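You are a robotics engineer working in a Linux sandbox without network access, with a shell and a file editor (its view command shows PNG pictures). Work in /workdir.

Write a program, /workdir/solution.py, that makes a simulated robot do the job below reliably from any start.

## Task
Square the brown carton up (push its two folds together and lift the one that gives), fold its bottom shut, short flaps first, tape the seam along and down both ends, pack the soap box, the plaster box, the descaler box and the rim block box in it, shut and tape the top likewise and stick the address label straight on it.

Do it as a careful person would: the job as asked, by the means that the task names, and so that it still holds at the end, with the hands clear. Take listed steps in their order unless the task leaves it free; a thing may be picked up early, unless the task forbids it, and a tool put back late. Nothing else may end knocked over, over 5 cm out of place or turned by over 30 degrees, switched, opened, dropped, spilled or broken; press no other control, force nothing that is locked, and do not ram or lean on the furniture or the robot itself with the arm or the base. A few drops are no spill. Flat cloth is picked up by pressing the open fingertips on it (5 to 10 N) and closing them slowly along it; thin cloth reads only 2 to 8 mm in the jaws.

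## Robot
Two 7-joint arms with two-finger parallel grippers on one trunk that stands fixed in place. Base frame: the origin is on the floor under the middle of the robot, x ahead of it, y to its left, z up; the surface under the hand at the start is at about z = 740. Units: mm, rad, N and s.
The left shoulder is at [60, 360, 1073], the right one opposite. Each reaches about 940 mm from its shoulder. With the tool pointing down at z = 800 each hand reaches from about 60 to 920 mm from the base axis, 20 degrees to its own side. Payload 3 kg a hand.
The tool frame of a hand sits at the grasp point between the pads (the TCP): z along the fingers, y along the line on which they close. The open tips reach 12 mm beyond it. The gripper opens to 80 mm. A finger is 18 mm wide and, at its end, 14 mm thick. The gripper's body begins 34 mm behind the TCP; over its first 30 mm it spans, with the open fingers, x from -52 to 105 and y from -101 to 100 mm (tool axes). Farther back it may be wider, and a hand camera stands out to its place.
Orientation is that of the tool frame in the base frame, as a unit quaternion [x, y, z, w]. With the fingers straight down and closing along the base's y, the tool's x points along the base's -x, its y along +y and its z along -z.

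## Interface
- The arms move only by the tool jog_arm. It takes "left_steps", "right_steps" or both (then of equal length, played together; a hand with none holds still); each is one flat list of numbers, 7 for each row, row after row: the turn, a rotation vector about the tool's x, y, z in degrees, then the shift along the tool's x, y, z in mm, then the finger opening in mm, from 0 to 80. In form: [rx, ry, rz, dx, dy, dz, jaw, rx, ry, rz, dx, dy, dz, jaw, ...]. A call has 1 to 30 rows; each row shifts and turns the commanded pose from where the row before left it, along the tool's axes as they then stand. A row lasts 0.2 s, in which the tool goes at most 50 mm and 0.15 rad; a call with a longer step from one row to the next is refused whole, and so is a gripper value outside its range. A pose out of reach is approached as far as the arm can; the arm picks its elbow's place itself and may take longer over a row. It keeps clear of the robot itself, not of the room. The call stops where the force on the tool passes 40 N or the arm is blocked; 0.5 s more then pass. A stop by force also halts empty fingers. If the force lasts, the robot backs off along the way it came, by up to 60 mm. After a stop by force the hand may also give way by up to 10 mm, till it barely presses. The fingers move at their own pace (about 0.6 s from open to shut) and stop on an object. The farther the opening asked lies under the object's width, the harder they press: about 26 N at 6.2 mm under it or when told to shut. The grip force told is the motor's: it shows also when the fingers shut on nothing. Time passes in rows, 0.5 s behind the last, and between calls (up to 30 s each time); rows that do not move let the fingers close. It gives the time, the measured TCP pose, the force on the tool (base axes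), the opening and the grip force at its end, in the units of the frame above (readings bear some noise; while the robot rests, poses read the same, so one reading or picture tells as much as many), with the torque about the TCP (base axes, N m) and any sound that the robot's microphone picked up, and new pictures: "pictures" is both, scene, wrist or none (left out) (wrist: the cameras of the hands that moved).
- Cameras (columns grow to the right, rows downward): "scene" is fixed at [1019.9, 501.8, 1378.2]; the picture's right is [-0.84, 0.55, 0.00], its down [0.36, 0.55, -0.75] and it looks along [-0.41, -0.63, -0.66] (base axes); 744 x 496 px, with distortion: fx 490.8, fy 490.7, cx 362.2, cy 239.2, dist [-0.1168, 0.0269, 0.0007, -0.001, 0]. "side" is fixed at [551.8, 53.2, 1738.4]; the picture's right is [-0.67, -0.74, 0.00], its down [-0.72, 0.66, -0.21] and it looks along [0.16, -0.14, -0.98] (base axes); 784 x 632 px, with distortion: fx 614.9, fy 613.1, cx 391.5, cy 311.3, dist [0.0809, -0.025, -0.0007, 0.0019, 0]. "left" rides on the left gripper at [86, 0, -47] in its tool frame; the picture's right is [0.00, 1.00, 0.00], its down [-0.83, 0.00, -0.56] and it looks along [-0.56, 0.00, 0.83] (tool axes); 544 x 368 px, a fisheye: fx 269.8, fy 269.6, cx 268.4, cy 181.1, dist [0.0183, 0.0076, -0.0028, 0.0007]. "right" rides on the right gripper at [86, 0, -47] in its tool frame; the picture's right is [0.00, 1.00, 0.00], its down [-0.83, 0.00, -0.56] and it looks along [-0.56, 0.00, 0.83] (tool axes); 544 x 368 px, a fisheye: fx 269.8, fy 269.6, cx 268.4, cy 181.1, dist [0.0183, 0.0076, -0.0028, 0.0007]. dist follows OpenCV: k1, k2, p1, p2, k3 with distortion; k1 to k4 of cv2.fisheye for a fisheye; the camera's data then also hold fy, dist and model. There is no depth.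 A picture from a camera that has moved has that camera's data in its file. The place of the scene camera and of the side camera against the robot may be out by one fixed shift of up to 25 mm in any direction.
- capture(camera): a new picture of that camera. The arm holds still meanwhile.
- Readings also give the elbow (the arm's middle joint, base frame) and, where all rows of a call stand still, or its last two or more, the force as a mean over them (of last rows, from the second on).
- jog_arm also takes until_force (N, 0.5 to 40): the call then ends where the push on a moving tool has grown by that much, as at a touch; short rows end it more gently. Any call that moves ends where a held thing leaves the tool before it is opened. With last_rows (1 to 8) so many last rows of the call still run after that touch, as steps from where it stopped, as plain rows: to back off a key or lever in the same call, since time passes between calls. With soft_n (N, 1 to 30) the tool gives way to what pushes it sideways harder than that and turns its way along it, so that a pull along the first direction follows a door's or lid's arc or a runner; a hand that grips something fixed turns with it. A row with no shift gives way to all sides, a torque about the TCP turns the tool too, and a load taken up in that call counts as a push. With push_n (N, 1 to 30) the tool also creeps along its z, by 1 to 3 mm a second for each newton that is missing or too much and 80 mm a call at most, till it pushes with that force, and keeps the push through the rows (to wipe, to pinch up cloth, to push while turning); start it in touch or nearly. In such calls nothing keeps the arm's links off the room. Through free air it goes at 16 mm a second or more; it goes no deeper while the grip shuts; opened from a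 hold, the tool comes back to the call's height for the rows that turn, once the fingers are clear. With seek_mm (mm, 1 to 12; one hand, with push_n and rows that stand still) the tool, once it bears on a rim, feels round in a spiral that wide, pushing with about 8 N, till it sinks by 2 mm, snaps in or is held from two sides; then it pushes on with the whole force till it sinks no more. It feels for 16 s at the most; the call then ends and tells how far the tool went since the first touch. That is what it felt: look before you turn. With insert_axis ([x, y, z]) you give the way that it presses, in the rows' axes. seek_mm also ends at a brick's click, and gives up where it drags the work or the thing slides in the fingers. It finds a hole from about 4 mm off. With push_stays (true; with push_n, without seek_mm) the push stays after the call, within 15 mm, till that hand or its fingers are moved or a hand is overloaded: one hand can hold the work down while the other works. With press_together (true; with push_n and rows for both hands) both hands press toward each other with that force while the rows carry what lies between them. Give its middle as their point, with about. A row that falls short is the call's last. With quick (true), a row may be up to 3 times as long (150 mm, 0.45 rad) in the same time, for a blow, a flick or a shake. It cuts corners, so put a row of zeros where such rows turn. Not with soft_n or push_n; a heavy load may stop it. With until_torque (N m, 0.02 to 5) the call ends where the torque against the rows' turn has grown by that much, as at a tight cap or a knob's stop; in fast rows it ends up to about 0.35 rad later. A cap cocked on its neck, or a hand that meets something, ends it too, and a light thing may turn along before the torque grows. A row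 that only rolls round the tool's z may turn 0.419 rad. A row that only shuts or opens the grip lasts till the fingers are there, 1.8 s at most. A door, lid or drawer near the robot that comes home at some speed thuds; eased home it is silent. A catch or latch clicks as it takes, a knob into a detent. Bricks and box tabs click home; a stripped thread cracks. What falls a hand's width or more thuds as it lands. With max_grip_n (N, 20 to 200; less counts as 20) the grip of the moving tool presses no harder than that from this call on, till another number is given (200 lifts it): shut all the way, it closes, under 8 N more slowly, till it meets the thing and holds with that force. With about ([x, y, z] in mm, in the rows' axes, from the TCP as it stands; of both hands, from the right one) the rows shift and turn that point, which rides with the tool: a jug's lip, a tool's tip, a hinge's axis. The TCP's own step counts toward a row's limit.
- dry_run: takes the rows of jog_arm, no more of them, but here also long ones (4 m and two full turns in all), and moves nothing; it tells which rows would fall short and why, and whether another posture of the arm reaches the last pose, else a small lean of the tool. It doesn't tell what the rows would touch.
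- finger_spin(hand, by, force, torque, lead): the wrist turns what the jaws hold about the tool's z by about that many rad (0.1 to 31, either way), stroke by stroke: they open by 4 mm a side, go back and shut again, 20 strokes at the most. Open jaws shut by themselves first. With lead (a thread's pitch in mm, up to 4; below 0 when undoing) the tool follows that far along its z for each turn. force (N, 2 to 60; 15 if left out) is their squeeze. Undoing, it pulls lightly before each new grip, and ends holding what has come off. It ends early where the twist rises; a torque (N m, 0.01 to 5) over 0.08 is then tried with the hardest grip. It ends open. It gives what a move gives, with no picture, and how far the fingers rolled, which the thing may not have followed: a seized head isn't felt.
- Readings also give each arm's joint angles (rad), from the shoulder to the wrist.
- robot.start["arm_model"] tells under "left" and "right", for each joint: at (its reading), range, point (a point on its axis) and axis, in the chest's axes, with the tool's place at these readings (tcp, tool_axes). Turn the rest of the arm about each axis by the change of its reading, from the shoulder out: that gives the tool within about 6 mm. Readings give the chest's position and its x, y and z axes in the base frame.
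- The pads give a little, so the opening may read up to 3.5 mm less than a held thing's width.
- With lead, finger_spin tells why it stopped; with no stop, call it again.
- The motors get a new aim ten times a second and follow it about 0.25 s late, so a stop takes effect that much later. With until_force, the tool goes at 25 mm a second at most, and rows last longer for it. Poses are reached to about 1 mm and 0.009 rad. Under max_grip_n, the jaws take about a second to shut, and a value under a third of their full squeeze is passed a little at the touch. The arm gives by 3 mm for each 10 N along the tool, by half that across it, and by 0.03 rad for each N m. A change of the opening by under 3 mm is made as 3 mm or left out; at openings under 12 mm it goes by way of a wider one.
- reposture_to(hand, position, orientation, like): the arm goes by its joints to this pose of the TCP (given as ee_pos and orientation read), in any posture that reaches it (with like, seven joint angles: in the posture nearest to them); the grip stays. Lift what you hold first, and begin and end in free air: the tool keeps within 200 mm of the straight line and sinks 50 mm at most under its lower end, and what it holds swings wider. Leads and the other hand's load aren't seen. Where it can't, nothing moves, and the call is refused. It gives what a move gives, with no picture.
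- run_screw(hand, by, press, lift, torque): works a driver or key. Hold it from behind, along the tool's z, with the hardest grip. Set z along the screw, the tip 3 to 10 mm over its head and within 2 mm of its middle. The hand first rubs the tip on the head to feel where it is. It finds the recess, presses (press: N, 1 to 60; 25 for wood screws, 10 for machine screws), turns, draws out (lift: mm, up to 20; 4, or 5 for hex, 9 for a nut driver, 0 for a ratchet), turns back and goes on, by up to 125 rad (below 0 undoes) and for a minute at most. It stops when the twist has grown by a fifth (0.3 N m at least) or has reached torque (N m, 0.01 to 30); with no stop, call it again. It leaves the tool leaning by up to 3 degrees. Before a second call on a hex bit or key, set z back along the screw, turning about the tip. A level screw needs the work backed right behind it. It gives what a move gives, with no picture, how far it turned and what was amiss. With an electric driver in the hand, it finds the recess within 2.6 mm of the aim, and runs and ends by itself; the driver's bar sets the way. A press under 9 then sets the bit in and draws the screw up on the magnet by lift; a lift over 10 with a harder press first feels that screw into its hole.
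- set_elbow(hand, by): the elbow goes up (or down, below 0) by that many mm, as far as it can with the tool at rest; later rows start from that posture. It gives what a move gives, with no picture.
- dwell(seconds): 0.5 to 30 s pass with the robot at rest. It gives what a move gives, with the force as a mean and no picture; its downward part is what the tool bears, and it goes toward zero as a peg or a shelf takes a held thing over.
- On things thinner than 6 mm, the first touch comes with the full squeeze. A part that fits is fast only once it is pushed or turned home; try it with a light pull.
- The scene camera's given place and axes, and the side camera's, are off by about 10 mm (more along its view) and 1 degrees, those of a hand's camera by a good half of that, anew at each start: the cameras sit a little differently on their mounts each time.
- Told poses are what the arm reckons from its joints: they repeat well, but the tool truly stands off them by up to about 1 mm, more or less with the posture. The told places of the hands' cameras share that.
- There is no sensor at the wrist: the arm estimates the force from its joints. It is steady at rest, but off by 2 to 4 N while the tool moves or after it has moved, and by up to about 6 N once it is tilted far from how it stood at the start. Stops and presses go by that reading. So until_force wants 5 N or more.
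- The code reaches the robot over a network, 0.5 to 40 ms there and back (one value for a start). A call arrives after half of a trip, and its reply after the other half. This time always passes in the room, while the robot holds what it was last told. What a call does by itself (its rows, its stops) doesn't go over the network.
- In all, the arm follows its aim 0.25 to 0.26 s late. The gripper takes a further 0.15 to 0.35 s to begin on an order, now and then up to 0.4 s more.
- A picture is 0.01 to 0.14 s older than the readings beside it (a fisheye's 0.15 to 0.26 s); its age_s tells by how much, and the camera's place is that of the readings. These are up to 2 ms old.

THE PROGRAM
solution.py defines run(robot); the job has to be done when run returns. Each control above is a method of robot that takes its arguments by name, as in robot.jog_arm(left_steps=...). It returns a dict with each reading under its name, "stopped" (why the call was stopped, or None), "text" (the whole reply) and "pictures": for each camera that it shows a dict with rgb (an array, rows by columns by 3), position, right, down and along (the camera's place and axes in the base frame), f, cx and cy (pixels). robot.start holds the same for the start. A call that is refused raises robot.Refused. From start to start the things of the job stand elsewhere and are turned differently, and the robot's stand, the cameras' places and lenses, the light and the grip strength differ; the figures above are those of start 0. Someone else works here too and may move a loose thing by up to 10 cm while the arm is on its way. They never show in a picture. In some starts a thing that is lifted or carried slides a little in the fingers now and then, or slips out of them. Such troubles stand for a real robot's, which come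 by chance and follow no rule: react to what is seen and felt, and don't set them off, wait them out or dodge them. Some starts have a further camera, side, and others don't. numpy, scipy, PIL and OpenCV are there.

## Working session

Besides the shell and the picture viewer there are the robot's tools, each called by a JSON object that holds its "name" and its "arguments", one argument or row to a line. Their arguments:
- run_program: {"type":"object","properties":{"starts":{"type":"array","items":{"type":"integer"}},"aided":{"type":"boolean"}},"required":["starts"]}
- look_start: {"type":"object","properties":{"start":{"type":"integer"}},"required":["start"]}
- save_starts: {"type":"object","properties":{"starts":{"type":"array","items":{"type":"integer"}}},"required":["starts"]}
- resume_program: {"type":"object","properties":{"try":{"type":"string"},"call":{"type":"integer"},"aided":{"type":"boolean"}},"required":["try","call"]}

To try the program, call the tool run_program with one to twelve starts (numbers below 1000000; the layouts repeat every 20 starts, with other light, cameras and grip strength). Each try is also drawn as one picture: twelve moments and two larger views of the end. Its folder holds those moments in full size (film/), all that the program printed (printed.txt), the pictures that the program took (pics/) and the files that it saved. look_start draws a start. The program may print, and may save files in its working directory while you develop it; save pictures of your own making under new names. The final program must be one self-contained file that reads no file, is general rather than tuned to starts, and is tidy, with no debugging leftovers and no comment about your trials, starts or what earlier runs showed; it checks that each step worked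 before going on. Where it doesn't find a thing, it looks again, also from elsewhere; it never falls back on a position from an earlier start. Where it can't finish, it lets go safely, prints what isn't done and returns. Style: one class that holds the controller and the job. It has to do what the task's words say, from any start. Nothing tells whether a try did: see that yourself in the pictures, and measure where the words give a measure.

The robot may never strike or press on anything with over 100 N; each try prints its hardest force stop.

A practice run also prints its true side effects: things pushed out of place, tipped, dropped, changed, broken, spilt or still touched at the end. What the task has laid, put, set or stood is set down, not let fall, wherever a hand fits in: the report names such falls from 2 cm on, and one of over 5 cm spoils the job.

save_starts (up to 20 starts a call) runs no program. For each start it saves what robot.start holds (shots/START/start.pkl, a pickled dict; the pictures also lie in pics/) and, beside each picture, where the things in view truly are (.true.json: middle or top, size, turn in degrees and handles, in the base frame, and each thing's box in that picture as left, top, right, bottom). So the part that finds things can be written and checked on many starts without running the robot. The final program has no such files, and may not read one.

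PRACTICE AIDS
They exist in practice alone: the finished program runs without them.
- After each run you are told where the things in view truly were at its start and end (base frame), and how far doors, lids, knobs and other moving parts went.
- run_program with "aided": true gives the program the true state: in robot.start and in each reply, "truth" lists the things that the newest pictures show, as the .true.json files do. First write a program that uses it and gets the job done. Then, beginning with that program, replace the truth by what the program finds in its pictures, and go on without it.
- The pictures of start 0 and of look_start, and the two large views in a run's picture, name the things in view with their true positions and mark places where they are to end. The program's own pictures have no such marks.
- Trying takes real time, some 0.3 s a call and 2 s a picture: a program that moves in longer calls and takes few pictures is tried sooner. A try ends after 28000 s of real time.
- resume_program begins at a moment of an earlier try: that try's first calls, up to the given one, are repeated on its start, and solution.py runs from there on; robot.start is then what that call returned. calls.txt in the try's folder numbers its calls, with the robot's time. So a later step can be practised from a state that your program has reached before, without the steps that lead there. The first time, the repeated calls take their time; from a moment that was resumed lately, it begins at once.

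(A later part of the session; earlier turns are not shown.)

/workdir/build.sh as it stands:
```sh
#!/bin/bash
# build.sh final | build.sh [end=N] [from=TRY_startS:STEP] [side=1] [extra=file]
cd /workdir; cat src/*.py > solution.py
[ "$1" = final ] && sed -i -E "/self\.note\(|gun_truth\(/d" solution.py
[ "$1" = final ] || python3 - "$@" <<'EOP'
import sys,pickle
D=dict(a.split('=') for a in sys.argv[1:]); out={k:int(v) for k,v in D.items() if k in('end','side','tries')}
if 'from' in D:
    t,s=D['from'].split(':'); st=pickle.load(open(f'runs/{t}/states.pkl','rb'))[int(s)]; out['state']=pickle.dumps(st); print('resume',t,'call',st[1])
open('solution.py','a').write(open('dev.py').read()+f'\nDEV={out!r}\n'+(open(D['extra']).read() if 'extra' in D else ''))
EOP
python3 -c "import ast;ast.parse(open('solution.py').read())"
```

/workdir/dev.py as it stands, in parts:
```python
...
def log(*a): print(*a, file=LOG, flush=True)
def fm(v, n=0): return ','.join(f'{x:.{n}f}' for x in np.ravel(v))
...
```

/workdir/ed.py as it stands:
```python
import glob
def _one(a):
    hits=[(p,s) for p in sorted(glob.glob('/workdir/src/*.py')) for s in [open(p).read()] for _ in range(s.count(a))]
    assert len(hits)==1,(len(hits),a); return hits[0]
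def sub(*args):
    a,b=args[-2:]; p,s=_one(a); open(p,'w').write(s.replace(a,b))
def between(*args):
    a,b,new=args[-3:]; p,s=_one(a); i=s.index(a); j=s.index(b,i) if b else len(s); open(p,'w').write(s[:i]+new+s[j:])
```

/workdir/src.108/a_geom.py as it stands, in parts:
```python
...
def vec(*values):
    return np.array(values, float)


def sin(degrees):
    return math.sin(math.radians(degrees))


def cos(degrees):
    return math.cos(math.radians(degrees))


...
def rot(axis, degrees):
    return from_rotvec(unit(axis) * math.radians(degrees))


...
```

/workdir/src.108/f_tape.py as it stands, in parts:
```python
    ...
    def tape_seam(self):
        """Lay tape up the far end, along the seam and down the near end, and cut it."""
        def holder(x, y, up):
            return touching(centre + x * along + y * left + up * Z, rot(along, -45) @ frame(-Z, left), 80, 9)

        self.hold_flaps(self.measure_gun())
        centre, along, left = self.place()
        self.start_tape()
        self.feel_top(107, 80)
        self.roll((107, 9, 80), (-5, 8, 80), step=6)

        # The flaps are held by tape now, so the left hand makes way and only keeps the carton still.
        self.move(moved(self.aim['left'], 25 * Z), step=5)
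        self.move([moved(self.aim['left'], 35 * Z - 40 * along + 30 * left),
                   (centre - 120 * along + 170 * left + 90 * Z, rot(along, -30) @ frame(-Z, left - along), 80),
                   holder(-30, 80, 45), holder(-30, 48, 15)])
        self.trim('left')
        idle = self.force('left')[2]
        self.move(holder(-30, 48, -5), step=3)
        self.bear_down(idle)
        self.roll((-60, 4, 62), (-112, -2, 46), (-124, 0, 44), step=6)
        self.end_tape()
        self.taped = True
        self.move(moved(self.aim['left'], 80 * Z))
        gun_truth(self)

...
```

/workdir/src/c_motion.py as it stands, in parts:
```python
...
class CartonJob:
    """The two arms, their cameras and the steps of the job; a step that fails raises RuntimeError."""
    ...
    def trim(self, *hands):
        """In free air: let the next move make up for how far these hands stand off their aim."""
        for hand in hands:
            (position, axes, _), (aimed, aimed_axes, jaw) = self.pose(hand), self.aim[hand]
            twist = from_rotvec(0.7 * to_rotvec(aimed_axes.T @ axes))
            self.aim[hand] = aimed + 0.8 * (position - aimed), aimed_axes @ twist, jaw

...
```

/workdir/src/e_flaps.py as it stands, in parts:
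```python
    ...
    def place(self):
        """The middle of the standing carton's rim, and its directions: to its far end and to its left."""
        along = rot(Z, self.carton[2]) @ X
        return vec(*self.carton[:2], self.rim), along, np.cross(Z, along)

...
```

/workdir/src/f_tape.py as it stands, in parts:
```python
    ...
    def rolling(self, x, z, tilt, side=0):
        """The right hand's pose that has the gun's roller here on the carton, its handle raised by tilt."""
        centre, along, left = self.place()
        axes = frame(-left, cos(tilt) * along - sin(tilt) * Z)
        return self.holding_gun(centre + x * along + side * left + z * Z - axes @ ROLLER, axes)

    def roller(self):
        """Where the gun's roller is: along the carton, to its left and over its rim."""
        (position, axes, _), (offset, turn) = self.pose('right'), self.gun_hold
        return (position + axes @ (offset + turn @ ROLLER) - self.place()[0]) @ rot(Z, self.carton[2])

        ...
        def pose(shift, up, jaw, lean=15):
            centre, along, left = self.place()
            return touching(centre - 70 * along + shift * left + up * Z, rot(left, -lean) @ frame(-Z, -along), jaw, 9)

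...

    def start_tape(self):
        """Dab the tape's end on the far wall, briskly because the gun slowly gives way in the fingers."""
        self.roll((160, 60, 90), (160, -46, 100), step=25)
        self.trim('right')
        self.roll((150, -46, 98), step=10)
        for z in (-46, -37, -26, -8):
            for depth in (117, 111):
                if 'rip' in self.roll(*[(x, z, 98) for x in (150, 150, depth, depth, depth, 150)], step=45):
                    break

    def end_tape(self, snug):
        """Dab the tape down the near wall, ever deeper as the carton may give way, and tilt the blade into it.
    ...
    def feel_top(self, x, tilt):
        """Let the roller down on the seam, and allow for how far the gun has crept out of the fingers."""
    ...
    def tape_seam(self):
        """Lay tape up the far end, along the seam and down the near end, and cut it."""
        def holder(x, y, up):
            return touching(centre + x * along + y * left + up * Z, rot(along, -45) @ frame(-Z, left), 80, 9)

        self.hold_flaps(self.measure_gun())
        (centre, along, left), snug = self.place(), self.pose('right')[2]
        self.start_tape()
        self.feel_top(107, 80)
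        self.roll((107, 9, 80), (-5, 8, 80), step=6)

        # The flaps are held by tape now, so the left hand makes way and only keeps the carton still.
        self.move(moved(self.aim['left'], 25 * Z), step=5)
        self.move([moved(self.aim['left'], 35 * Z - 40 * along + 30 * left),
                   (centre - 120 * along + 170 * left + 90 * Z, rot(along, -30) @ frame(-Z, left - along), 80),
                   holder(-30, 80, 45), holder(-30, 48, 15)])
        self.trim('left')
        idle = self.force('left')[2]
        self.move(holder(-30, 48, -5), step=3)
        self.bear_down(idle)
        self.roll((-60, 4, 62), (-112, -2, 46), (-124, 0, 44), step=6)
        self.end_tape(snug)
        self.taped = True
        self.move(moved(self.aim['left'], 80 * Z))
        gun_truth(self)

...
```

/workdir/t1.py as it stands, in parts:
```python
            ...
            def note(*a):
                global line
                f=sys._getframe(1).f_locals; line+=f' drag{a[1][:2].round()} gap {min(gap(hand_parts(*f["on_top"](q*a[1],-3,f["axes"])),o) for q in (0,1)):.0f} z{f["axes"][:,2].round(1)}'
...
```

{"name": "resume_program", "arguments": {
  "try": "116_start303",
  "call": 87,
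  "aided": true
}}

```text
start 303: the program ran to its end; ended at 379 s after 160 calls; force stops 0; side effects: none; picture: runs/117_start303/film.png
truly, at the start (base frame, mm): brown carton middle [738.0, -201.0, 742.0], turned -91.0 degrees; soap box middle [785.0, 3.0, 755.0], turned -68.0 degrees; brown carton inside top [693.0, -201.0, 828.0], turned -91.0 degrees; plaster box middle [767.0, 138.0, 753.0], turned -103.0 degrees; descaler box middle [666.0, 27.0, 757.0], turned -90.0 degrees; rim block box middle [640.0, 200.0, 756.0], turned -115.0 degrees; address label middle [895.0, 99.0, 815.0], turned -88.0 degrees; brown carton front bottom flap middle [644.0, -200.0, 742.0], turned to 0.0 degrees (shut 90.0, open 0.0); brown carton left bottom flap middle [648.0, -165.0, 749.0], turned to 0.0 degrees (shut 90.0, open 0.0); brown carton back bottom flap middle [641.0, -370.0, 752.0], turned to 0.0 degrees (shut 90.0, open 0.0); brown carton right bottom flap middle [644.0, -405.0, 745.0], turned to -0.0 degrees (shut 90.0, open 0.0); brown carton left wall middle [738.0, -166.0, 749.0], turned to 2.0 degrees (shut 90.0, open 0.0); brown carton back wall middle [734.0, -371.0, 752.0], turned to 178.0 degrees (shut 90.0, open 0.0); brown carton right wall middle [734.0, -407.0, 745.0], turned to 2.0 degrees (shut 90.0, open 0.0); brown carton left top flap middle [828.0, -168.0, 749.0], turned to 0.0 degrees (shut 90.0, open 0.0); brown carton front top flap middle [831.0, -203.0, 742.0], turned to 0.0 degrees (shut 90.0, open 0.0)
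truly, at the end (base frame, mm): brown carton middle [714.0, -100.0, 876.0], turned 158.0 degrees; soap box middle [785.0, 3.0, 755.0], turned -68.0 degrees; brown carton inside top [682.0, -181.0, 921.0], turned 158.0 degrees; plaster box middle [767.0, 138.0, 753.0], turned -103.0 degrees; descaler box middle [666.0, 27.0, 757.0], turned -90.0 degrees; rim block box middle [640.0, 200.0, 756.0], turned -115.0 degrees; address label middle [895.0, 99.0, 815.0], turned -88.0 degrees; brown carton back wall middle [645.0, -259.0, 876.0], turned to 91.5 degrees (shut 90.0, open 0.0); brown carton back bottom flap middle [661.0, -219.0, 927.0], turned to 90.2 degrees (shut 90.0, open 0.0); brown carton right bottom flap middle [606.0, -151.0, 923.0], turned to 90.0 degrees (shut 90.0, open 0.0); brown carton front bottom flap middle [698.0, -140.0, 927.0], turned to 90.3 degrees (shut 90.0, open 0.0); brown carton right wall middle [567.0, -134.0, 876.0], turned to 88.5 degrees (shut 90.0, open 0.0); brown carton left bottom flap middle [753.0, -208.0, 923.0], turned to 90.0 degrees (shut 90.0, open 0.0); brown carton back top flap middle [645.0, -259.0, 783.0], turned to 0.9 degrees (shut 90.0, open 0.0); brown carton left wall middle [792.0, -226.0, 876.0], turned to 88.5 degrees (shut 90.0, open 0.0); brown carton right top flap middle [568.0, -134.0, 787.0], turned to 1.2 degrees (shut 90.0, open 0.0)
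truly, parts that move: brown carton front bottom flap turns from 90 (shut) to 0 (open) degrees: 0 at the start, -0.4 to 90.3 on the way, 90.3 at the end; brown carton left bottom flap turns from 90 (shut) to 0 (open) degrees: 0 at the start, 0 to 125.8 on the way, 90 at the end; brown carton back bottom flap turns from 90 (shut) to 0 (open) degrees: 0 at the start, 0 to 90.3 on the way, 90.2 at the end; brown carton right bottom flap turns from 90 (shut) to 0 (open) degrees: -0 at the start, -0 to 141.1 on the way, 90 at the end; brown carton left wall turns from 90 (shut) to 0 (open) degrees: 2 at the start, 2 to 126.4 on the way, 88.5 at the end; brown carton back wall turns from 90 (shut) to 0 (open) degrees: 178 at the start, 53.6 to 178 on the way, 91.5 at the end; brown carton right wall turns from 90 (shut) to 0 (open) degrees: 2 at the start, 2 to 126.4 on the way, 88.5 at the end; brown carton left top flap turns from 90 (shut) to 0 (open) degrees: 0 at the start, 0 to 0 on the way, 0 at the end
```

```bash
cd /workdir; grep -E "GUN|creep|contrast" runs/117_start303/log.txt | cut -c1-120
```

```text
  NOTE creep 9.9 2.1
   GUN aim -124,0,44 believed -122,-1,2 true -109,0,14 tilt 39 len 94.3 w 23.7 , rip, ripheard: rip
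   GUN aim -156,-9,27 believed -156,0,-10 true -158,1,-13 tilt 29 len 94.3 w 22.2 
   GUN aim -146,-9,27 believed -146,-0,-10 true -147,1,-13 tilt 29 len 95.5 w 22.2 
   GUN aim -129,-9,27 believed -131,1,-11 true -137,1,-21 tilt 32 len 95.4 w 23.0 
   GUN aim -140,-9,27 believed -140,0,-9 true -147,1,-19 tilt 31 len 95.9 w 23.0 
   GUN aim -146,-20,27 believed -146,0,-21 true -148,0,-24 tilt 29 len 94.6 w 23.0 
   GUN aim -126,-20,27 believed -128,1,-23 true -137,1,-34 tilt 33 len 94.9 w 24.2 heard: rip
   GUN aim -140,-20,27 believed -138,-1,-20 true -148,-1,-33 tilt 32 len 94.9 w 24.2 heard: rip
   GUN aim -146,-30,27 believed -146,-1,-31 true -147,-0,-34 tilt 29 len 95.0 w 24.2 
   GUN aim -123,-30,27 believed -126,1,-33 true -138,-1,-49 tilt 34 len 95.6 w 25.9 heard: rip
   GUN aim -140,-30,27 believed -139,-1,-31 true -150,-1,-46 tilt 33 len 94.8 w 25.9 heard: rip
   GUN aim -146,-39,27 believed -145,1,-40 true -150,-1,-49 tilt 31 len 95.1 w 25.9 
   GUN aim -120,-39,27 believed -123,1,-43 true -137,-2,-62 tilt 36 len 95.1 w 27.7 
   GUN aim -140,-39,27 believed -139,-0,-40 true -149,-2,-56 tilt 33 len 95.2 w 27.2 
   GUN aim -146,-46,27 believed -145,-0,-47 true -154,-2,-63 tilt 33 len 95.2 w 27.0 
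   GUN aim -117,-46,27 believed -121,0,-51 true -137,-2,-74 tilt 37 len 95.6 w 28.3 
   GUN aim -140,-46,27 believed -139,-0,-46 true -150,-3,-64 tilt 34 len 94.8 w 27.5 
   GUN aim -116,-42,27 believed -120,1,-47 true -139,-2,-73 tilt 38 len 95.3 w 28.6 
   GUN aim -116,-42,35 believed -117,-1,-43 true -137,-2,-66 tilt 45 len 94.9 w 28.6 
   GUN aim -116,-42,45 believed -119,2,-43 true -143,-1,-61 tilt 55 len 94.8 w 28.6 heard: snap
   GUN aim -190,-20,55 believed -188,1,-19 true -180,1,-23 tilt 54 len 95.5 w 24.2 
   GUN aim -120,110,80,-200 believed -119,-199,111 true -120,-198,103 tilt 81 len 95.7 w 22.1 
  NOTE contrast 27.7,26.9,29.9,30.6,27.2,30.2,29.3,29.2,27.2,28.6,27.6,26.0,29.0,30.1,29.8,28.9,29.5,31.4
  NOTE contrast 84.9,87.4,90.4,88.6,90.2,86.7,91.2,88.9,89.9,88.3,87.3,90.7,90.9,88.7,89.5,89.7,89.4,86.8
  NOTE contrast 63.3,58.2,56.5,52.6,50.9,49.7,47.6,46.5,45.3,41.5,40.3,38.8,37.3,36.3
```

```bash
cd /workdir; python3 - <<'EOF'
from ed import *
between('    def end_tape(self, snug):','    def feel_top(','''    def end_tape(self, snug):
        """Tap the tape down the near wall, each time just deep enough to pull some off the roll, and cut it.

        The gun's nose sinks meanwhile, which shows in how far it prises the jaws beyond their snug opening.
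        """
        def tap(x, z):
            self.gun_hold = [rot(Z, 2.7 * max(0, self.pose('right')[2] - snug)) @ part for part in hold]
            self.roll((-156, z, 27), step=10)
            heard = self.roll((x, z, 27), (-156, z, 27), step=49)
            self.note('tap', x, z, self.pose('right')[2] - snug, heard)
            return 'rip' in heard

        hold, depth = self.gun_hold, -129
        self.roll((-135, 25, 40), (-156, 25, 34), (-156, -9, 27), step=10)
        for z in (-7, -25, -41):
            depth = next((depth + 3 * i - 3 for i in range(6) if tap(depth + 3 * i, z - i / 2)), depth)
        self.roll((-140, -36, 27), (-122, -36, 27))
        for tilt in (35, 45, 55):
            if 'snap' in self.roll((-122, -36, tilt)):
                break
        self.roll((-160, -40, 50), (-190, -20, 55), step=8)
        self.gun_hold = hold

''')
EOF
cat > x7.py <<'EOF'
_roll=CartonJob.roll
def roll(s,*path,step=4):
    h=_roll(s,*path,step=step); pt=path[-1]
    if pt[0]<-100 and step!=49:
        T={t['name']:t for c in ('scene',) for t in s.robot.r.capture(camera=c).get('truth') or []}; NOW['n']+=1
        t=T.get('red tape gun')
        if t:
            centre,along,left=s.place(); B=np.c_[along,left,Z]
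            C,H=(vec(*t['centre'])-centre)@B,(vec(*t['handles'][0])-centre)@B
            a=math.atan2(C[2]-H[2],C[0]-H[0])-math.atan2(17,88); ex,ey=vec(math.cos(a),0,math.sin(a)),vec(-math.sin(a),0,math.cos(a))
            w=T.get('brown carton back wall')
            log('   GUN aim',fm(pt),'believed',fm(s.roller()),'true',fm(C+141.5*ex-50.5*ey),'tilt',fm(-math.degrees(a)),'w',fm(s.pose('right')[2],1),'carton',fm((vec(*w['centre'])-centre)@along) if w else '',h[-20:])
    return h
CartonJob.roll=roll
EOF
./build.sh from=116_start303:4 end=5 tries=1 extra=x7.py
```

```text
resume 116_start303 call 87
```

{"name": "resume_program", "arguments": {
  "try": "116_start303",
  "call": 87,
  "aided": true
}}

```text
start 303: the program ran to its end; ended at 350 s after 89 calls; force stops 0; side effects: none; picture: runs/118_start303/film.png
truly, at the start (base frame, mm): brown carton middle [738.0, -201.0, 742.0], turned -91.0 degrees; soap box middle [785.0, 3.0, 755.0], turned -68.0 degrees; brown carton inside top [693.0, -201.0, 828.0], turned -91.0 degrees; plaster box middle [767.0, 138.0, 753.0], turned -103.0 degrees; descaler box middle [666.0, 27.0, 757.0], turned -90.0 degrees; rim block box middle [640.0, 200.0, 756.0], turned -115.0 degrees; address label middle [895.0, 99.0, 815.0], turned -88.0 degrees; brown carton front bottom flap middle [644.0, -200.0, 742.0], turned to 0.0 degrees (shut 90.0, open 0.0); brown carton left bottom flap middle [648.0, -165.0, 749.0], turned to 0.0 degrees (shut 90.0, open 0.0); brown carton back bottom flap middle [641.0, -370.0, 752.0], turned to 0.0 degrees (shut 90.0, open 0.0); brown carton right bottom flap middle [644.0, -405.0, 745.0], turned to -0.0 degrees (shut 90.0, open 0.0); brown carton left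 wall middle [738.0, -166.0, 749.0], turned to 2.0 degrees (shut 90.0, open 0.0); brown carton back wall middle [734.0, -371.0, 752.0], turned to 178.0 degrees (shut 90.0, open 0.0); brown carton right wall middle [734.0, -407.0, 745.0], turned to 2.0 degrees (shut 90.0, open 0.0); brown carton left top flap middle [828.0, -168.0, 749.0], turned to 0.0 degrees (shut 90.0, open 0.0); brown carton front top flap middle [831.0, -203.0, 742.0], turned to 0.0 degrees (shut 90.0, open 0.0)
truly, at the end (base frame, mm): brown carton middle [715.0, -102.0, 876.0], turned 158.0 degrees; soap box middle [785.0, 3.0, 755.0], turned -68.0 degrees; brown carton inside top [682.0, -183.0, 921.0], turned 158.0 degrees; plaster box middle [767.0, 138.0, 753.0], turned -103.0 degrees; descaler box middle [666.0, 27.0, 757.0], turned -90.0 degrees; rim block box middle [640.0, 200.0, 756.0], turned -115.0 degrees; address label middle [895.0, 99.0, 815.0], turned -88.0 degrees; brown carton back wall middle [646.0, -262.0, 876.0], turned to 91.5 degrees (shut 90.0, open 0.0); brown carton back bottom flap middle [662.0, -222.0, 927.0], turned to 90.2 degrees (shut 90.0, open 0.0); brown carton right bottom flap middle [607.0, -154.0, 923.0], turned to 90.0 degrees (shut 90.0, open 0.0); brown carton front bottom flap middle [699.0, -142.0, 927.0], turned to 90.3 degrees (shut 90.0, open 0.0); brown carton right wall middle [567.0, -137.0, 876.0], turned to 88.5 degrees (shut 90.0, open 0.0); brown carton left bottom flap middle [754.0, -210.0, 923.0], turned to 90.0 degrees (shut 90.0, open 0.0); brown carton back top flap middle [647.0, -261.0, 783.0], turned to 1.8 degrees (shut 90.0, open 0.0); brown carton left wall middle [793.0, -227.0, 876.0], turned to 88.5 degrees (shut 90.0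, open 0.0); brown carton front top flap middle [714.0, -102.0, 783.0], turned to 0.4 degrees (shut 90.0, open 0.0)
truly, parts that move: brown carton front bottom flap turns from 90 (shut) to 0 (open) degrees: 0 at the start, 0 to 90.3 on the way, 90.3 at the end; brown carton left bottom flap turns from 90 (shut) to 0 (open) degrees: 0 at the start, 0 to 90 on the way, 90 at the end; brown carton back bottom flap turns from 90 (shut) to 0 (open) degrees: 0 at the start, 0 to 90.3 on the way, 90.2 at the end; brown carton right bottom flap turns from 90 (shut) to 0 (open) degrees: -0 at the start, -0 to 90 on the way, 90 at the end; brown carton left wall turns from 90 (shut) to 0 (open) degrees: 2 at the start, 2 to 88.6 on the way, 88.5 at the end; brown carton back wall turns from 90 (shut) to 0 (open) degrees: 178 at the start, 91.4 to 178 on the way, 91.5 at the end; brown carton right wall turns from 90 (shut) to 0 (open) degrees: 2 at the start, 2 to 88.6 on the way, 88.5 at the end; brown carton left top flap turns from 90 (shut) to 0 (open) degrees: 0 at the start, 0 to 0 on the way, 0 at the end
```

```bash
cd /workdir; grep -E "GUN|creep|contrast|NOTE tap" runs/118_start303/log.txt | cut -c1-120
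```

```text
  NOTE creep 10.3 3.0
   GUN aim -124,0,44 believed -123,-2,2 true -112,-3,12 tilt 40 w 23.4 carton -3  rip heard: rip, rip
   GUN aim -156,-9,27 believed -157,-4,-9 true -159,-4,-11 tilt 29 w 22.1 carton -3 
   GUN aim -156,-7,27 believed -157,-4,-7 true -158,-3,-8 tilt 28 w 22.1 carton -3 
  NOTE tap -129.0 -7.0 0.1 heard: rip
   GUN aim -156,-25,27 believed -158,-3,-25 true -159,-3,-27 tilt 29 w 22.2 carton -2 
  NOTE tap -132.0 -25.0 0.1 
   GUN aim -156,-26,27 believed -157,-4,-25 true -159,-3,-27 tilt 29 w 22.2 carton -2 
  NOTE tap -129.0 -25.5 0.1 
   GUN aim -156,-26,27 believed -158,-3,-26 true -158,-3,-26 tilt 28 w 22.2 carton -2 
  NOTE tap -126.0 -26.0 0.1 heard: rip
   GUN aim -156,-41,27 believed -157,-4,-41 true -159,-3,-43 tilt 29 w 22.2 carton -1 
  NOTE tap -129.0 -41.0 0.1 
   GUN aim -156,-42,27 believed -157,-4,-41 true -159,-4,-43 tilt 29 w 22.2 carton -1 
  NOTE tap -126.0 -41.5 0.1 heard: rip
   GUN aim -122,-36,27 believed -125,-3,-39 true -136,-4,-51 tilt 33 w 23.7 carton -1 
   GUN aim -122,-36,35 believed -123,-3,-35 true -135,-5,-47 tilt 41 w 23.8 carton -1 
   GUN aim -122,-36,45 believed -122,-3,-35 true -137,-5,-45 tilt 51 w 23.8 carton -1 heard: snap
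   GUN aim -190,-20,55 believed -191,-4,-19 true -201,-4,-24 tilt 59 w 23.0 carton -1 
   GUN aim -120,110,80,-200 believed -119,-202,111 true -118,-202,110 tilt 80 w 22.1 carton -1 
  NOTE contrast 26.4,29.3,27.4,28.0,28.1,26.9,28.9,27.8,26.7,29.0,27.1,28.7,29.9,31.0,32.2,31.8,30.1,28.6
  NOTE contrast 90.3,90.7,87.3,87.4,89.3,88.9,87.7,89.3,89.8,89.0,89.0,89.9,92.7,94.6,93.0,93.6,91.0,89.5
  NOTE contrast 62.1,57.7,54.7,52.9,50.9,49.3,46.9,46.6,45.0,41.4,39.8,37.3,37.0,36.7
```

```bash
cd /workdir; for f in runs/116_*/log.txt runs/115_*/log.txt runs/096_*/log.txt; do awk '/hold_flaps/{p=1;s=""} /feel_top/{if(p)print FILENAME,s; p=0} p&&/ roll:/{h="-"; if($0~/heard/){h=$0; sub(/.*heard: /,"",h); sub(/ TR.*/,"",h); sub(/ \|.*/,"",h); gsub(/, /,"+",h)} s=s" "h}' $f; done | cut -c6-120
```

```text
116_start101/log.txt  - - rip - - rip rip -
116_start300/log.txt  - - rip - - rip rip -
116_start303/log.txt  - - rip - - rip rip -
116_start303/log.txt  - - rip - - rip rip -
116_start305/log.txt  - - rip - - rip rip -
116_start306/log.txt  - - rip - - rip rip -
115_start303/log.txt  - - rip+snap+rip snap+rip rip rip -
115_start303/log.txt  - - rip+snap+rip snap+rip rip rip -
115_start303/log.txt  - - rip snap+rip rip rip -
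115_start303/log.txt  - - rip+snap+rip snap+rip rip rip -
115_start303/log.txt  - - rip snap+rip rip rip -
115_start303/log.txt  - - rip+snap+rip snap+rip rip rip -
096_start200/log.txt  - - rip - - rip rip -
096_start200/log.txt  - - rip rip rip rip -
096_start201/log.txt  - - rip rip - - rip -
096_start201/log.txt  - - rip+snap+rip snap+rip rip rip -
096_start203/log.txt  - - - - rip rip rip -
096_start203/log.txt  - - rip+snap+rip snap+rip rip rip -
096_start206/log.txt  - - rip - - rip rip -
096_start206/log.txt  - - rip+snap+rip snap+rip rip rip -
096_start209/log.txt  - - rip - - rip rip -
096_start209/log.txt  - - rip+snap+rip snap+rip rip rip -
```

```bash
cd /workdir; python3 - <<'EOF'
from ed import *
between('    def start_tape(self):','    def feel_top(','''    def tap_wall(self, end, heights, tilt):
        """Tap the roller on an end wall at these heights, each time just deep enough to pull tape off the roll.

        Slow or deep pressing would only make the gun give way in the fingers, or slide the carton.
        """
        start = 129
        for z in heights:
            for x in range(start, max(start - 19, 104), -3):
                self.roll((156 * end, z, tilt), step=10)
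                if 'rip' in self.roll((x * end, z, tilt), (156 * end, z, tilt), step=49):
                    start = x + 3
                    break
            self.note('tap', end * x, z, self.pose('right')[2], *self.heard)

    def start_tape(self):
        self.roll((160, 60, 90), (160, -44, 100), step=25)
        self.trim('right')
        self.tap_wall(1, (-44, -29, -10), 98)

    def end_tape(self):
        """Take the tape down the near wall, and tilt the blade into it."""
        self.roll((-135, 25, 40), (-156, 25, 34), step=10)
        self.tap_wall(-1, (-8, -27, -42), 27)
        self.roll((-140, -36, 27), (-122, -36, 27))
        for tilt in (35, 45, 55):
            if 'snap' in self.roll((-122, -36, tilt)):
                break
        self.roll((-160, -40, 50), (-190, -20, 55), step=8)

''')
sub('''        (centre, along, left), snug = self.place(), self.pose('right')[2]
''','''        centre, along, left = self.place()
''')
sub('self.end_tape(snug)','self.end_tape()')
EOF
sed -i 's/if pt\[0\]<-100 and step!=49:/if abs(pt[0])>115 and (step!=49 and abs(pt[0])!=156 or "rip" in h):/' x7.py
./build.sh end=5 tries=2 extra=x7.py
```

```text
(no output)
```

{"name": "run_program", "arguments": {
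  "starts": [303,305,300,101,202],
  "aided": true
}}

```text
start 303: the program ran to its end; ended at 563 s after 331 calls; force stops 0; side effects: none; picture: runs/119_start303/film.png
truly, at the start (base frame, mm): brown carton middle [738.0, -201.0, 742.0], turned -91.0 degrees; soap box middle [785.0, 3.0, 755.0], turned -68.0 degrees; brown carton inside top [693.0, -201.0, 828.0], turned -91.0 degrees; plaster box middle [767.0, 138.0, 753.0], turned -103.0 degrees; descaler box middle [666.0, 27.0, 757.0], turned -90.0 degrees; rim block box middle [640.0, 200.0, 756.0], turned -115.0 degrees; address label middle [895.0, 99.0, 815.0], turned -88.0 degrees; brown carton front bottom flap middle [644.0, -200.0, 742.0], turned to 0.0 degrees (shut 90.0, open 0.0); brown carton left bottom flap middle [648.0, -165.0, 749.0], turned to 0.0 degrees (shut 90.0, open 0.0); brown carton back bottom flap middle [641.0, -370.0, 752.0], turned to 0.0 degrees (shut 90.0, open 0.0); brown carton right bottom flap middle [644.0, -405.0, 745.0], turned to -0.0 degrees (shut 90.0, open 0.0); brown carton left wall middle [738.0, -166.0, 749.0], turned to 2.0 degrees (shut 90.0, open 0.0); brown carton back wall middle [734.0, -371.0, 752.0], turned to 178.0 degrees (shut 90.0, open 0.0); brown carton right wall middle [734.0, -407.0, 745.0], turned to 2.0 degrees (shut 90.0, open 0.0); brown carton left top flap middle [828.0, -168.0, 749.0], turned to 0.0 degrees (shut 90.0, open 0.0); brown carton front top flap middle [831.0, -203.0, 742.0], turned to 0.0 degrees (shut 90.0, open 0.0)
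truly, at the end (base frame, mm): brown carton middle [721.0, -107.0, 876.0], turned 161.0 degrees; soap box middle [785.0, 3.0, 755.0], turned -68.0 degrees; brown carton inside top [693.0, -189.0, 921.0], turned 161.0 degrees; plaster box middle [767.0, 138.0, 753.0], turned -103.0 degrees; descaler box middle [666.0, 27.0, 757.0], turned -90.0 degrees; rim block box middle [640.0, 200.0, 756.0], turned -115.0 degrees; address label middle [895.0, 99.0, 815.0], turned -88.0 degrees; brown carton back bottom flap middle [672.0, -228.0, 927.0], turned to 90.2 degrees (shut 90.0, open 0.0); brown carton back wall middle [658.0, -268.0, 876.0], turned to 92.3 degrees (shut 90.0, open 0.0); brown carton right bottom flap middle [615.0, -163.0, 923.0], turned to 90.0 degrees (shut 90.0, open 0.0); brown carton front bottom flap middle [707.0, -147.0, 927.0], turned to 90.3 degrees (shut 90.0, open 0.0); brown carton left bottom flap middle [764.0, -212.0, 923.0], turned to 90.0 degrees (shut 90.0, open 0.0); brown carton right wall middle [574.0, -147.0, 876.0], turned to 87.7 degrees (shut 90.0, open 0.0); brown carton back top flap middle [658.0, -268.0, 783.0], turned to 0.4 degrees (shut 90.0, open 0.0); brown carton left wall middle [805.0, -228.0, 876.0], turned to 87.7 degrees (shut 90.0, open 0.0); brown carton front top flap middle [721.0, -107.0, 783.0], turned to 1.3 degrees (shut 90.0, open 0.0)
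truly, parts that move: brown carton front bottom flap turns from 90 (shut) to 0 (open) degrees: 0 at the start, -0.6 to 90.3 on the way, 90.3 at the end; brown carton left bottom flap turns from 90 (shut) to 0 (open) degrees: 0 at the start, 0 to 128.4 on the way, 90 at the end; brown carton back bottom flap turns from 90 (shut) to 0 (open) degrees: 0 at the start, -0.7 to 90.3 on the way, 90.2 at the end; brown carton right bottom flap turns from 90 (shut) to 0 (open) degrees: -0 at the start, -0 to 136 on the way, 90 at the end; brown carton left wall turns from 90 (shut) to 0 (open) degrees: 2 at the start, 2 to 126.5 on the way, 87.7 at the end; brown carton back wall turns from 90 (shut) to 0 (open) degrees: 178 at the start, 53.5 to 178 on the way, 92.3 at the end; brown carton right wall turns from 90 (shut) to 0 (open) degrees: 2 at the start, 2 to 126.5 on the way, 87.7 at the end; brown carton left top flap turns from 90 (shut) to 0 (open) degrees: 0 at the start, 0 to 0.1 on the way, 0.1 at the end
Trouble: the tape does not cover the seam and both ends

start 305: the program ran to its end; ended at 542 s after 316 calls; force stops 0; side effects: none; picture: runs/119_start305/film.png
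truly, at the start (base frame, mm): brown carton middle [751.0, -165.0, 742.0], turned -107.0 degrees; soap box middle [765.0, 46.0, 755.0], turned -81.0 degrees; brown carton inside top [708.0, -152.0, 828.0], turned -107.0 degrees; plaster box middle [757.0, 210.0, 753.0], turned -95.0 degrees; descaler box middle [644.0, 52.0, 757.0], turned -124.0 degrees; rim block box middle [666.0, 182.0, 756.0], turned -79.0 degrees; address label middle [883.0, 73.0, 815.0], turned -61.0 degrees; brown carton back bottom flap middle [612.0, -300.0, 752.0], turned to 0.0 degrees (shut 90.0, open 0.0); brown carton right bottom flap middle [605.0, -334.0, 745.0], turned to -0.0 degrees (shut 90.0, open 0.0); brown carton front bottom flap middle [661.0, -137.0, 742.0], turned to 0.0 degrees (shut 90.0, open 0.0); brown carton left bottom flap middle [675.0, -105.0, 749.0], turned to 0.0 degrees (shut 90.0, open 0.0); brown carton back wall middle [702.0, -327.0, 752.0], turned to 178.0 degrees (shut 90.0, open 0.0); brown carton right wall middle [691.0, -361.0, 745.0], turned to 2.0 degrees (shut 90.0, open 0.0); brown carton left wall middle [761.0, -131.0, 749.0], turned to 2.0 degrees (shut 90.0, open 0.0); brown carton back top flap middle [791.0, -354.0, 752.0], turned to 0.0 degrees (shut 90.0, open 0.0); brown carton right top flap middle [777.0, -387.0, 745.0], turned to -0.0 degrees (shut 90.0, open 0.0)
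truly, at the end (base frame, mm): brown carton middle [728.0, -109.0, 876.0], turned 163.0 degrees; soap box middle [765.0, 46.0, 755.0], turned -81.0 degrees; brown carton inside top [702.0, -192.0, 921.0], turned 163.0 degrees; plaster box middle [757.0, 210.0, 753.0], turned -95.0 degrees; descaler box middle [644.0, 52.0, 757.0], turned -124.0 degrees; rim block box middle [666.0, 182.0, 756.0], turned -79.0 degrees; address label middle [883.0, 73.0, 815.0], turned -61.0 degrees; brown carton back bottom flap middle [683.0, -232.0, 927.0], turned to 90.2 degrees (shut 90.0, open 0.0); brown carton back wall middle [670.0, -273.0, 876.0], turned to 92.3 degrees (shut 90.0, open 0.0); brown carton right bottom flap middle [623.0, -169.0, 923.0], turned to 90.0 degrees (shut 90.0, open 0.0); brown carton front bottom flap middle [715.0, -150.0, 927.0], turned to 90.3 degrees (shut 90.0, open 0.0); brown carton left bottom flap middle [774.0, -213.0, 923.0], turned to 90.0 degrees (shut 90.0, open 0.0); brown carton right wall middle [582.0, -155.0, 876.0], turned to 87.7 degrees (shut 90.0, open 0.0); brown carton back top flap middle [670.0, -273.0, 783.0], turned to 0.2 degrees (shut 90.0, open 0.0); brown carton left wall middle [815.0, -227.0, 876.0], turned to 87.7 degrees (shut 90.0, open 0.0); brown carton front top flap middle [727.0, -111.0, 783.0], turned to 1.8 degrees (shut 90.0, open 0.0)
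truly, parts that move: brown carton back bottom flap turns from 90 (shut) to 0 (open) degrees: 0 at the start, -1.6 to 90.3 on the way, 90.2 at the end; brown carton right bottom flap turns from 90 (shut) to 0 (open) degrees: -0 at the start, -0 to 136.6 on the way, 90 at the end; brown carton front bottom flap turns from 90 (shut) to 0 (open) degrees: 0 at the start, -0.8 to 90.3 on the way, 90.3 at the end; brown carton left bottom flap turns from 90 (shut) to 0 (open) degrees: 0 at the start, 0 to 129.4 on the way, 90 at the end; brown carton back wall turns from 90 (shut) to 0 (open) degrees: 178 at the start, 53.1 to 178 on the way, 92.3 at the end; brown carton right wall turns from 90 (shut) to 0 (open) degrees: 2 at the start, 2 to 126.9 on the way, 87.7 at the end; brown carton left wall turns from 90 (shut) to 0 (open) degrees: 2 at the start, 2 to 126.9 on the way, 87.7 at the end; brown carton back top flap turns from 90 (shut) to 0 (open) degrees: 0 at the start, -1.3 to 2.3 on the way, 0.2 at the end
Trouble: the tape does not cover the seam and both ends
Trouble: the tape does not cover the seam and both ends

start 300: the program ran to its end; ended at 355 s after 185 calls; force stops 0; side effects: none; picture: runs/119_start300/film.png
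truly, at the start (base frame, mm): brown carton middle [680.0, -180.0, 742.0], turned -81.0 degrees; soap box middle [728.0, 57.0, 755.0], turned -89.0 degrees; brown carton inside top [636.0, -187.0, 828.0], turned -81.0 degrees; plaster box middle [777.0, 214.0, 753.0], turned -114.0 degrees; descaler box middle [619.0, 26.0, 757.0], turned -101.0 degrees; rim block box middle [644.0, 204.0, 756.0], turned -86.0 degrees; address label middle [892.0, 103.0, 815.0], turned -102.0 degrees; brown carton back bottom flap middle [614.0, -363.0, 752.0], turned to 0.0 degrees (shut 90.0, open 0.0); brown carton back wall middle [707.0, -348.0, 752.0], turned to 178.0 degrees (shut 90.0, open 0.0); brown carton front bottom flap middle [588.0, -195.0, 742.0], turned to 0.0 degrees (shut 90.0, open 0.0); brown carton left bottom flap middle [586.0, -160.0, 749.0], turned to 0.0 degrees (shut 90.0, open 0.0); brown carton left wall middle [675.0, -146.0, 749.0], turned to 2.0 degrees (shut 90.0, open 0.0); brown carton back top flap middle [800.0, -333.0, 752.0], turned to 0.0 degrees (shut 90.0, open 0.0); brown carton front top flap middle [773.0, -166.0, 742.0], turned to 0.0 degrees (shut 90.0, open 0.0); brown carton left top flap middle [763.0, -131.0, 749.0], turned to 0.0 degrees (shut 90.0, open 0.0); red tape gun middle [784.0, -586.0, 769.0], turned 10.0 degrees
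truly, at the end (base frame, mm): brown carton middle [713.0, -107.0, 876.0], turned 159.0 degrees; soap box middle [728.0, 57.0, 755.0], turned -89.0 degrees; brown carton inside top [683.0, -188.0, 921.0], turned 159.0 degrees; plaster box middle [777.0, 214.0, 753.0], turned -114.0 degrees; descaler box middle [619.0, 26.0, 757.0], turned -101.0 degrees; rim block box middle [644.0, 204.0, 756.0], turned -86.0 degrees; address label middle [892.0, 103.0, 815.0], turned -102.0 degrees; brown carton back bottom flap middle [661.0, -227.0, 927.0], turned to 90.2 degrees (shut 90.0, open 0.0); brown carton back wall middle [646.0, -267.0, 876.0], turned to 92.3 degrees (shut 90.0, open 0.0); brown carton right bottom flap middle [605.0, -161.0, 923.0], turned to 90.0 degrees (shut 90.0, open 0.0); brown carton front bottom flap middle [698.0, -147.0, 927.0], turned to 90.3 degrees (shut 90.0, open 0.0); brown carton left bottom flap middle [754.0, -213.0, 923.0], turned to 90.0 degrees (shut 90.0, open 0.0); brown carton right wall middle [566.0, -144.0, 876.0], turned to 87.7 degrees (shut 90.0, open 0.0); brown carton back top flap middle [646.0, -266.0, 783.0], turned to 1.3 degrees (shut 90.0, open 0.0); brown carton left wall middle [793.0, -230.0, 876.0], turned to 87.7 degrees (shut 90.0, open 0.0); brown carton front top flap middle [713.0, -108.0, 783.0], turned to 0.7 degrees (shut 90.0, open 0.0)
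truly, parts that move: brown carton back bottom flap turns from 90 (shut) to 0 (open) degrees: 0 at the start, -0.5 to 90.3 on the way, 90.2 at the end; brown carton back wall turns from 90 (shut) to 0 (open) degrees: 178 at the start, 53.1 to 178 on the way, 92.3 at the end; brown carton front bottom flap turns from 90 (shut) to 0 (open) degrees: 0 at the start, 0 to 90.3 on the way, 90.3 at the end; brown carton left bottom flap turns from 90 (shut) to 0 (open) degrees: 0 at the start, 0 to 128.5 on the way, 90 at the end; brown carton left wall turns from 90 (shut) to 0 (open) degrees: 2 at the start, 2 to 126.9 on the way, 87.7 at the end; brown carton back top flap turns from 90 (shut) to 0 (open) degrees: 0 at the start, -1.3 to 2.7 on the way, 1.3 at the end; brown carton front top flap turns from 90 (shut) to 0 (open) degrees: 0 at the start, -0.3 to 1.4 on the way, 0.7 at the end; brown carton left top flap turns from 90 (shut) to 0 (open) degrees: 0 at the start, 0 to 0 on the way, 0 at the end

start 101: the program ran to its end; ended at 386 s after 196 calls; force stops 0; side effects: none; picture: runs/119_start101/film.png
truly, at the start (base frame, mm): brown carton middle [718.0, -209.0, 742.0], turned -72.0 degrees; soap box middle [816.0, 4.0, 755.0], turned -110.0 degrees; brown carton inside top [675.0, -223.0, 828.0], turned -72.0 degrees; plaster box middle [777.0, 166.0, 753.0], turned -106.0 degrees; descaler box middle [682.0, 33.0, 757.0], turned -87.0 degrees; rim block box middle [655.0, 186.0, 756.0], turned -81.0 degrees; address label middle [916.0, 106.0, 815.0], turned -103.0 degrees; brown carton left bottom flap middle [621.0, -203.0, 749.0], turned to 0.0 degrees (shut 90.0, open 0.0); brown carton front bottom flap middle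 [628.0, -238.0, 742.0], turned to 0.0 degrees (shut 90.0, open 0.0); label feeder middle [942.0, 100.0, 777.0], turned -103.0 degrees; brown carton left wall middle [707.0, -176.0, 749.0], turned to 2.0 degrees (shut 90.0, open 0.0); brown carton back bottom flap middle [679.0, -400.0, 752.0], turned to 0.0 degrees (shut 90.0, open 0.0); brown carton right bottom flap middle [693.0, -432.0, 745.0], turned to -0.0 degrees (shut 90.0, open 0.0); brown carton left top flap middle [793.0, -149.0, 749.0], turned to 0.0 degrees (shut 90.0, open 0.0); brown carton back wall middle [769.0, -371.0, 752.0], turned to 178.0 degrees (shut 90.0, open 0.0); brown carton front top flap middle [807.0, -181.0, 742.0], turned to 0.0 degrees (shut 90.0, open 0.0)
truly, at the end (base frame, mm): brown carton middle [713.0, -104.0, 876.0], turned 162.0 degrees; soap box middle [816.0, 4.0, 755.0], turned -110.0 degrees; brown carton inside top [686.0, -187.0, 921.0], turned 162.0 degrees; plaster box middle [777.0, 166.0, 753.0], turned -106.0 degrees; descaler box middle [682.0, 33.0, 757.0], turned -87.0 degrees; rim block box middle [655.0, 186.0, 756.0], turned -81.0 degrees; address label middle [916.0, 106.0, 815.0], turned -103.0 degrees; brown carton back bottom flap middle [667.0, -226.0, 927.0], turned to 90.2 degrees (shut 90.0, open 0.0); brown carton back wall middle [654.0, -267.0, 876.0], turned to 92.2 degrees (shut 90.0, open 0.0); brown carton right bottom flap middle [608.0, -163.0, 923.0], turned to 90.0 degrees (shut 90.0, open 0.0); brown carton front bottom flap middle [700.0, -145.0, 927.0], turned to 90.3 degrees (shut 90.0, open 0.0); brown carton left bottom flap middle [759.0, -208.0, 923.0], turned to 90.0 degrees (shut 90.0, open 0.0); brown carton right wall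 middle [567.0, -149.0, 876.0], turned to 87.8 degrees (shut 90.0, open 0.0); brown carton back top flap middle [654.0, -267.0, 783.0], turned to 0.0 degrees (shut 90.0, open 0.0); brown carton left wall middle [799.0, -223.0, 876.0], turned to 87.8 degrees (shut 90.0, open 0.0); brown carton front top flap middle [712.0, -105.0, 783.0], turned to 1.4 degrees (shut 90.0, open 0.0)
truly, parts that move: brown carton left bottom flap turns from 90 (shut) to 0 (open) degrees: 0 at the start, 0 to 128.7 on the way, 90 at the end; brown carton front bottom flap turns from 90 (shut) to 0 (open) degrees: 0 at the start, -0.2 to 90.3 on the way, 90.3 at the end; brown carton left wall turns from 90 (shut) to 0 (open) degrees: 2 at the start, 2 to 126.4 on the way, 87.8 at the end; brown carton back bottom flap turns from 90 (shut) to 0 (open) degrees: 0 at the start, -1.6 to 90.3 on the way, 90.2 at the end; brown carton right bottom flap turns from 90 (shut) to 0 (open) degrees: -0 at the start, -0 to 137.1 on the way, 90 at the end; brown carton left top flap turns from 90 (shut) to 0 (open) degrees: 0 at the start, 0 to 0 on the way, 0 at the end; brown carton back wall turns from 90 (shut) to 0 (open) degrees: 178 at the start, 53.6 to 178 on the way, 92.2 at the end; brown carton front top flap turns from 90 (shut) to 0 (open) degrees: 0 at the start, 0 to 1.9 on the way, 1.4 at the end

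start 202: the program ran to its end; ended at 348 s after 185 calls; force stops 0; side effects: none; picture: runs/119_start202/film.png
truly, at the start (base frame, mm): brown carton middle [685.0, -168.0, 742.0], turned -74.0 degrees; soap box middle [763.0, 38.0, 755.0], turned -92.0 degrees; brown carton inside top [642.0, -181.0, 828.0], turned -74.0 degrees; plaster box middle [769.0, 169.0, 753.0], turned -94.0 degrees; descaler box middle [665.0, 27.0, 757.0], turned -92.0 degrees; rim block box middle [687.0, 199.0, 756.0], turned -78.0 degrees; address label middle [855.0, 139.0, 815.0], turned -94.0 degrees; brown carton left bottom flap middle [588.0, -160.0, 749.0], turned to 0.0 degrees (shut 90.0, open 0.0); brown carton front bottom flap middle [594.0, -194.0, 742.0], turned to 0.0 degrees (shut 90.0, open 0.0); brown carton left wall middle [675.0, -135.0, 749.0], turned to 2.0 degrees (shut 90.0, open 0.0); brown carton back bottom flap middle [642.0, -358.0, 752.0], turned to 0.0 degrees (shut 90.0, open 0.0); brown carton right bottom flap middle [655.0, -390.0, 745.0], turned to -0.0 degrees (shut 90.0, open 0.0); brown carton back wall middle [732.0, -332.0, 752.0], turned to 178.0 degrees (shut 90.0, open 0.0); brown carton left top flap middle [761.0, -110.0, 749.0], turned to 0.0 degrees (shut 90.0, open 0.0); brown carton front top flap middle [775.0, -142.0, 742.0], turned to 0.0 degrees (shut 90.0, open 0.0); brown carton right wall middle [742.0, -366.0, 745.0], turned to 2.0 degrees (shut 90.0, open 0.0)
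truly, at the end (base frame, mm): brown carton middle [712.0, -105.0, 876.0], turned 160.0 degrees; soap box middle [763.0, 38.0, 755.0], turned -92.0 degrees; brown carton inside top [683.0, -187.0, 921.0], turned 160.0 degrees; plaster box middle [769.0, 169.0, 753.0], turned -94.0 degrees; descaler box middle [665.0, 27.0, 757.0], turned -92.0 degrees; rim block box middle [687.0, 199.0, 756.0], turned -78.0 degrees; address label middle [855.0, 139.0, 815.0], turned -94.0 degrees; brown carton back bottom flap middle [662.0, -226.0, 927.0], turned to 90.2 degrees (shut 90.0, open 0.0); brown carton back wall middle [647.0, -266.0, 876.0], turned to 92.1 degrees (shut 90.0, open 0.0); brown carton right bottom flap middle [605.0, -160.0, 923.0], turned to 90.0 degrees (shut 90.0, open 0.0); brown carton front bottom flap middle [697.0, -146.0, 927.0], turned to 90.3 degrees (shut 90.0, open 0.0); brown carton left bottom flap middle [754.0, -211.0, 923.0], turned to 90.0 degrees (shut 90.0, open 0.0); brown carton right wall middle [565.0, -144.0, 876.0], turned to 87.9 degrees (shut 90.0, open 0.0); brown carton back top flap middle [647.0, -266.0, 783.0], turned to 1.0 degrees (shut 90.0, open 0.0); brown carton left wall middle [794.0, -228.0, 876.0], turned to 87.9 degrees (shut 90.0, open 0.0); brown carton front top flap middle [712.0, -106.0, 783.0], turned to 1.0 degrees (shut 90.0, open 0.0)
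truly, parts that move: brown carton left bottom flap turns from 90 (shut) to 0 (open) degrees: 0 at the start, 0 to 127.6 on the way, 90 at the end; brown carton front bottom flap turns from 90 (shut) to 0 (open) degrees: 0 at the start, -0.2 to 90.3 on the way, 90.3 at the end; brown carton left wall turns from 90 (shut) to 0 (open) degrees: 2 at the start, 2 to 126.9 on the way, 87.9 at the end; brown carton back bottom flap turns from 90 (shut) to 0 (open) degrees: 0 at the start, -1.3 to 90.3 on the way, 90.2 at the end; brown carton right bottom flap turns from 90 (shut) to 0 (open) degrees: -0 at the start, -0 to 135.3 on the way, 90 at the end; brown carton back wall turns from 90 (shut) to 0 (open) degrees: 178 at the start, 53.1 to 178 on the way, 92.1 at the end; brown carton left top flap turns from 90 (shut) to 0 (open) degrees: 0 at the start, 0 to 0 on the way, 0 at the end; brown carton front top flap turns from 90 (shut) to 0 (open) degrees: 0 at the start, 0 to 1.9 on the way, 1 at the end
```

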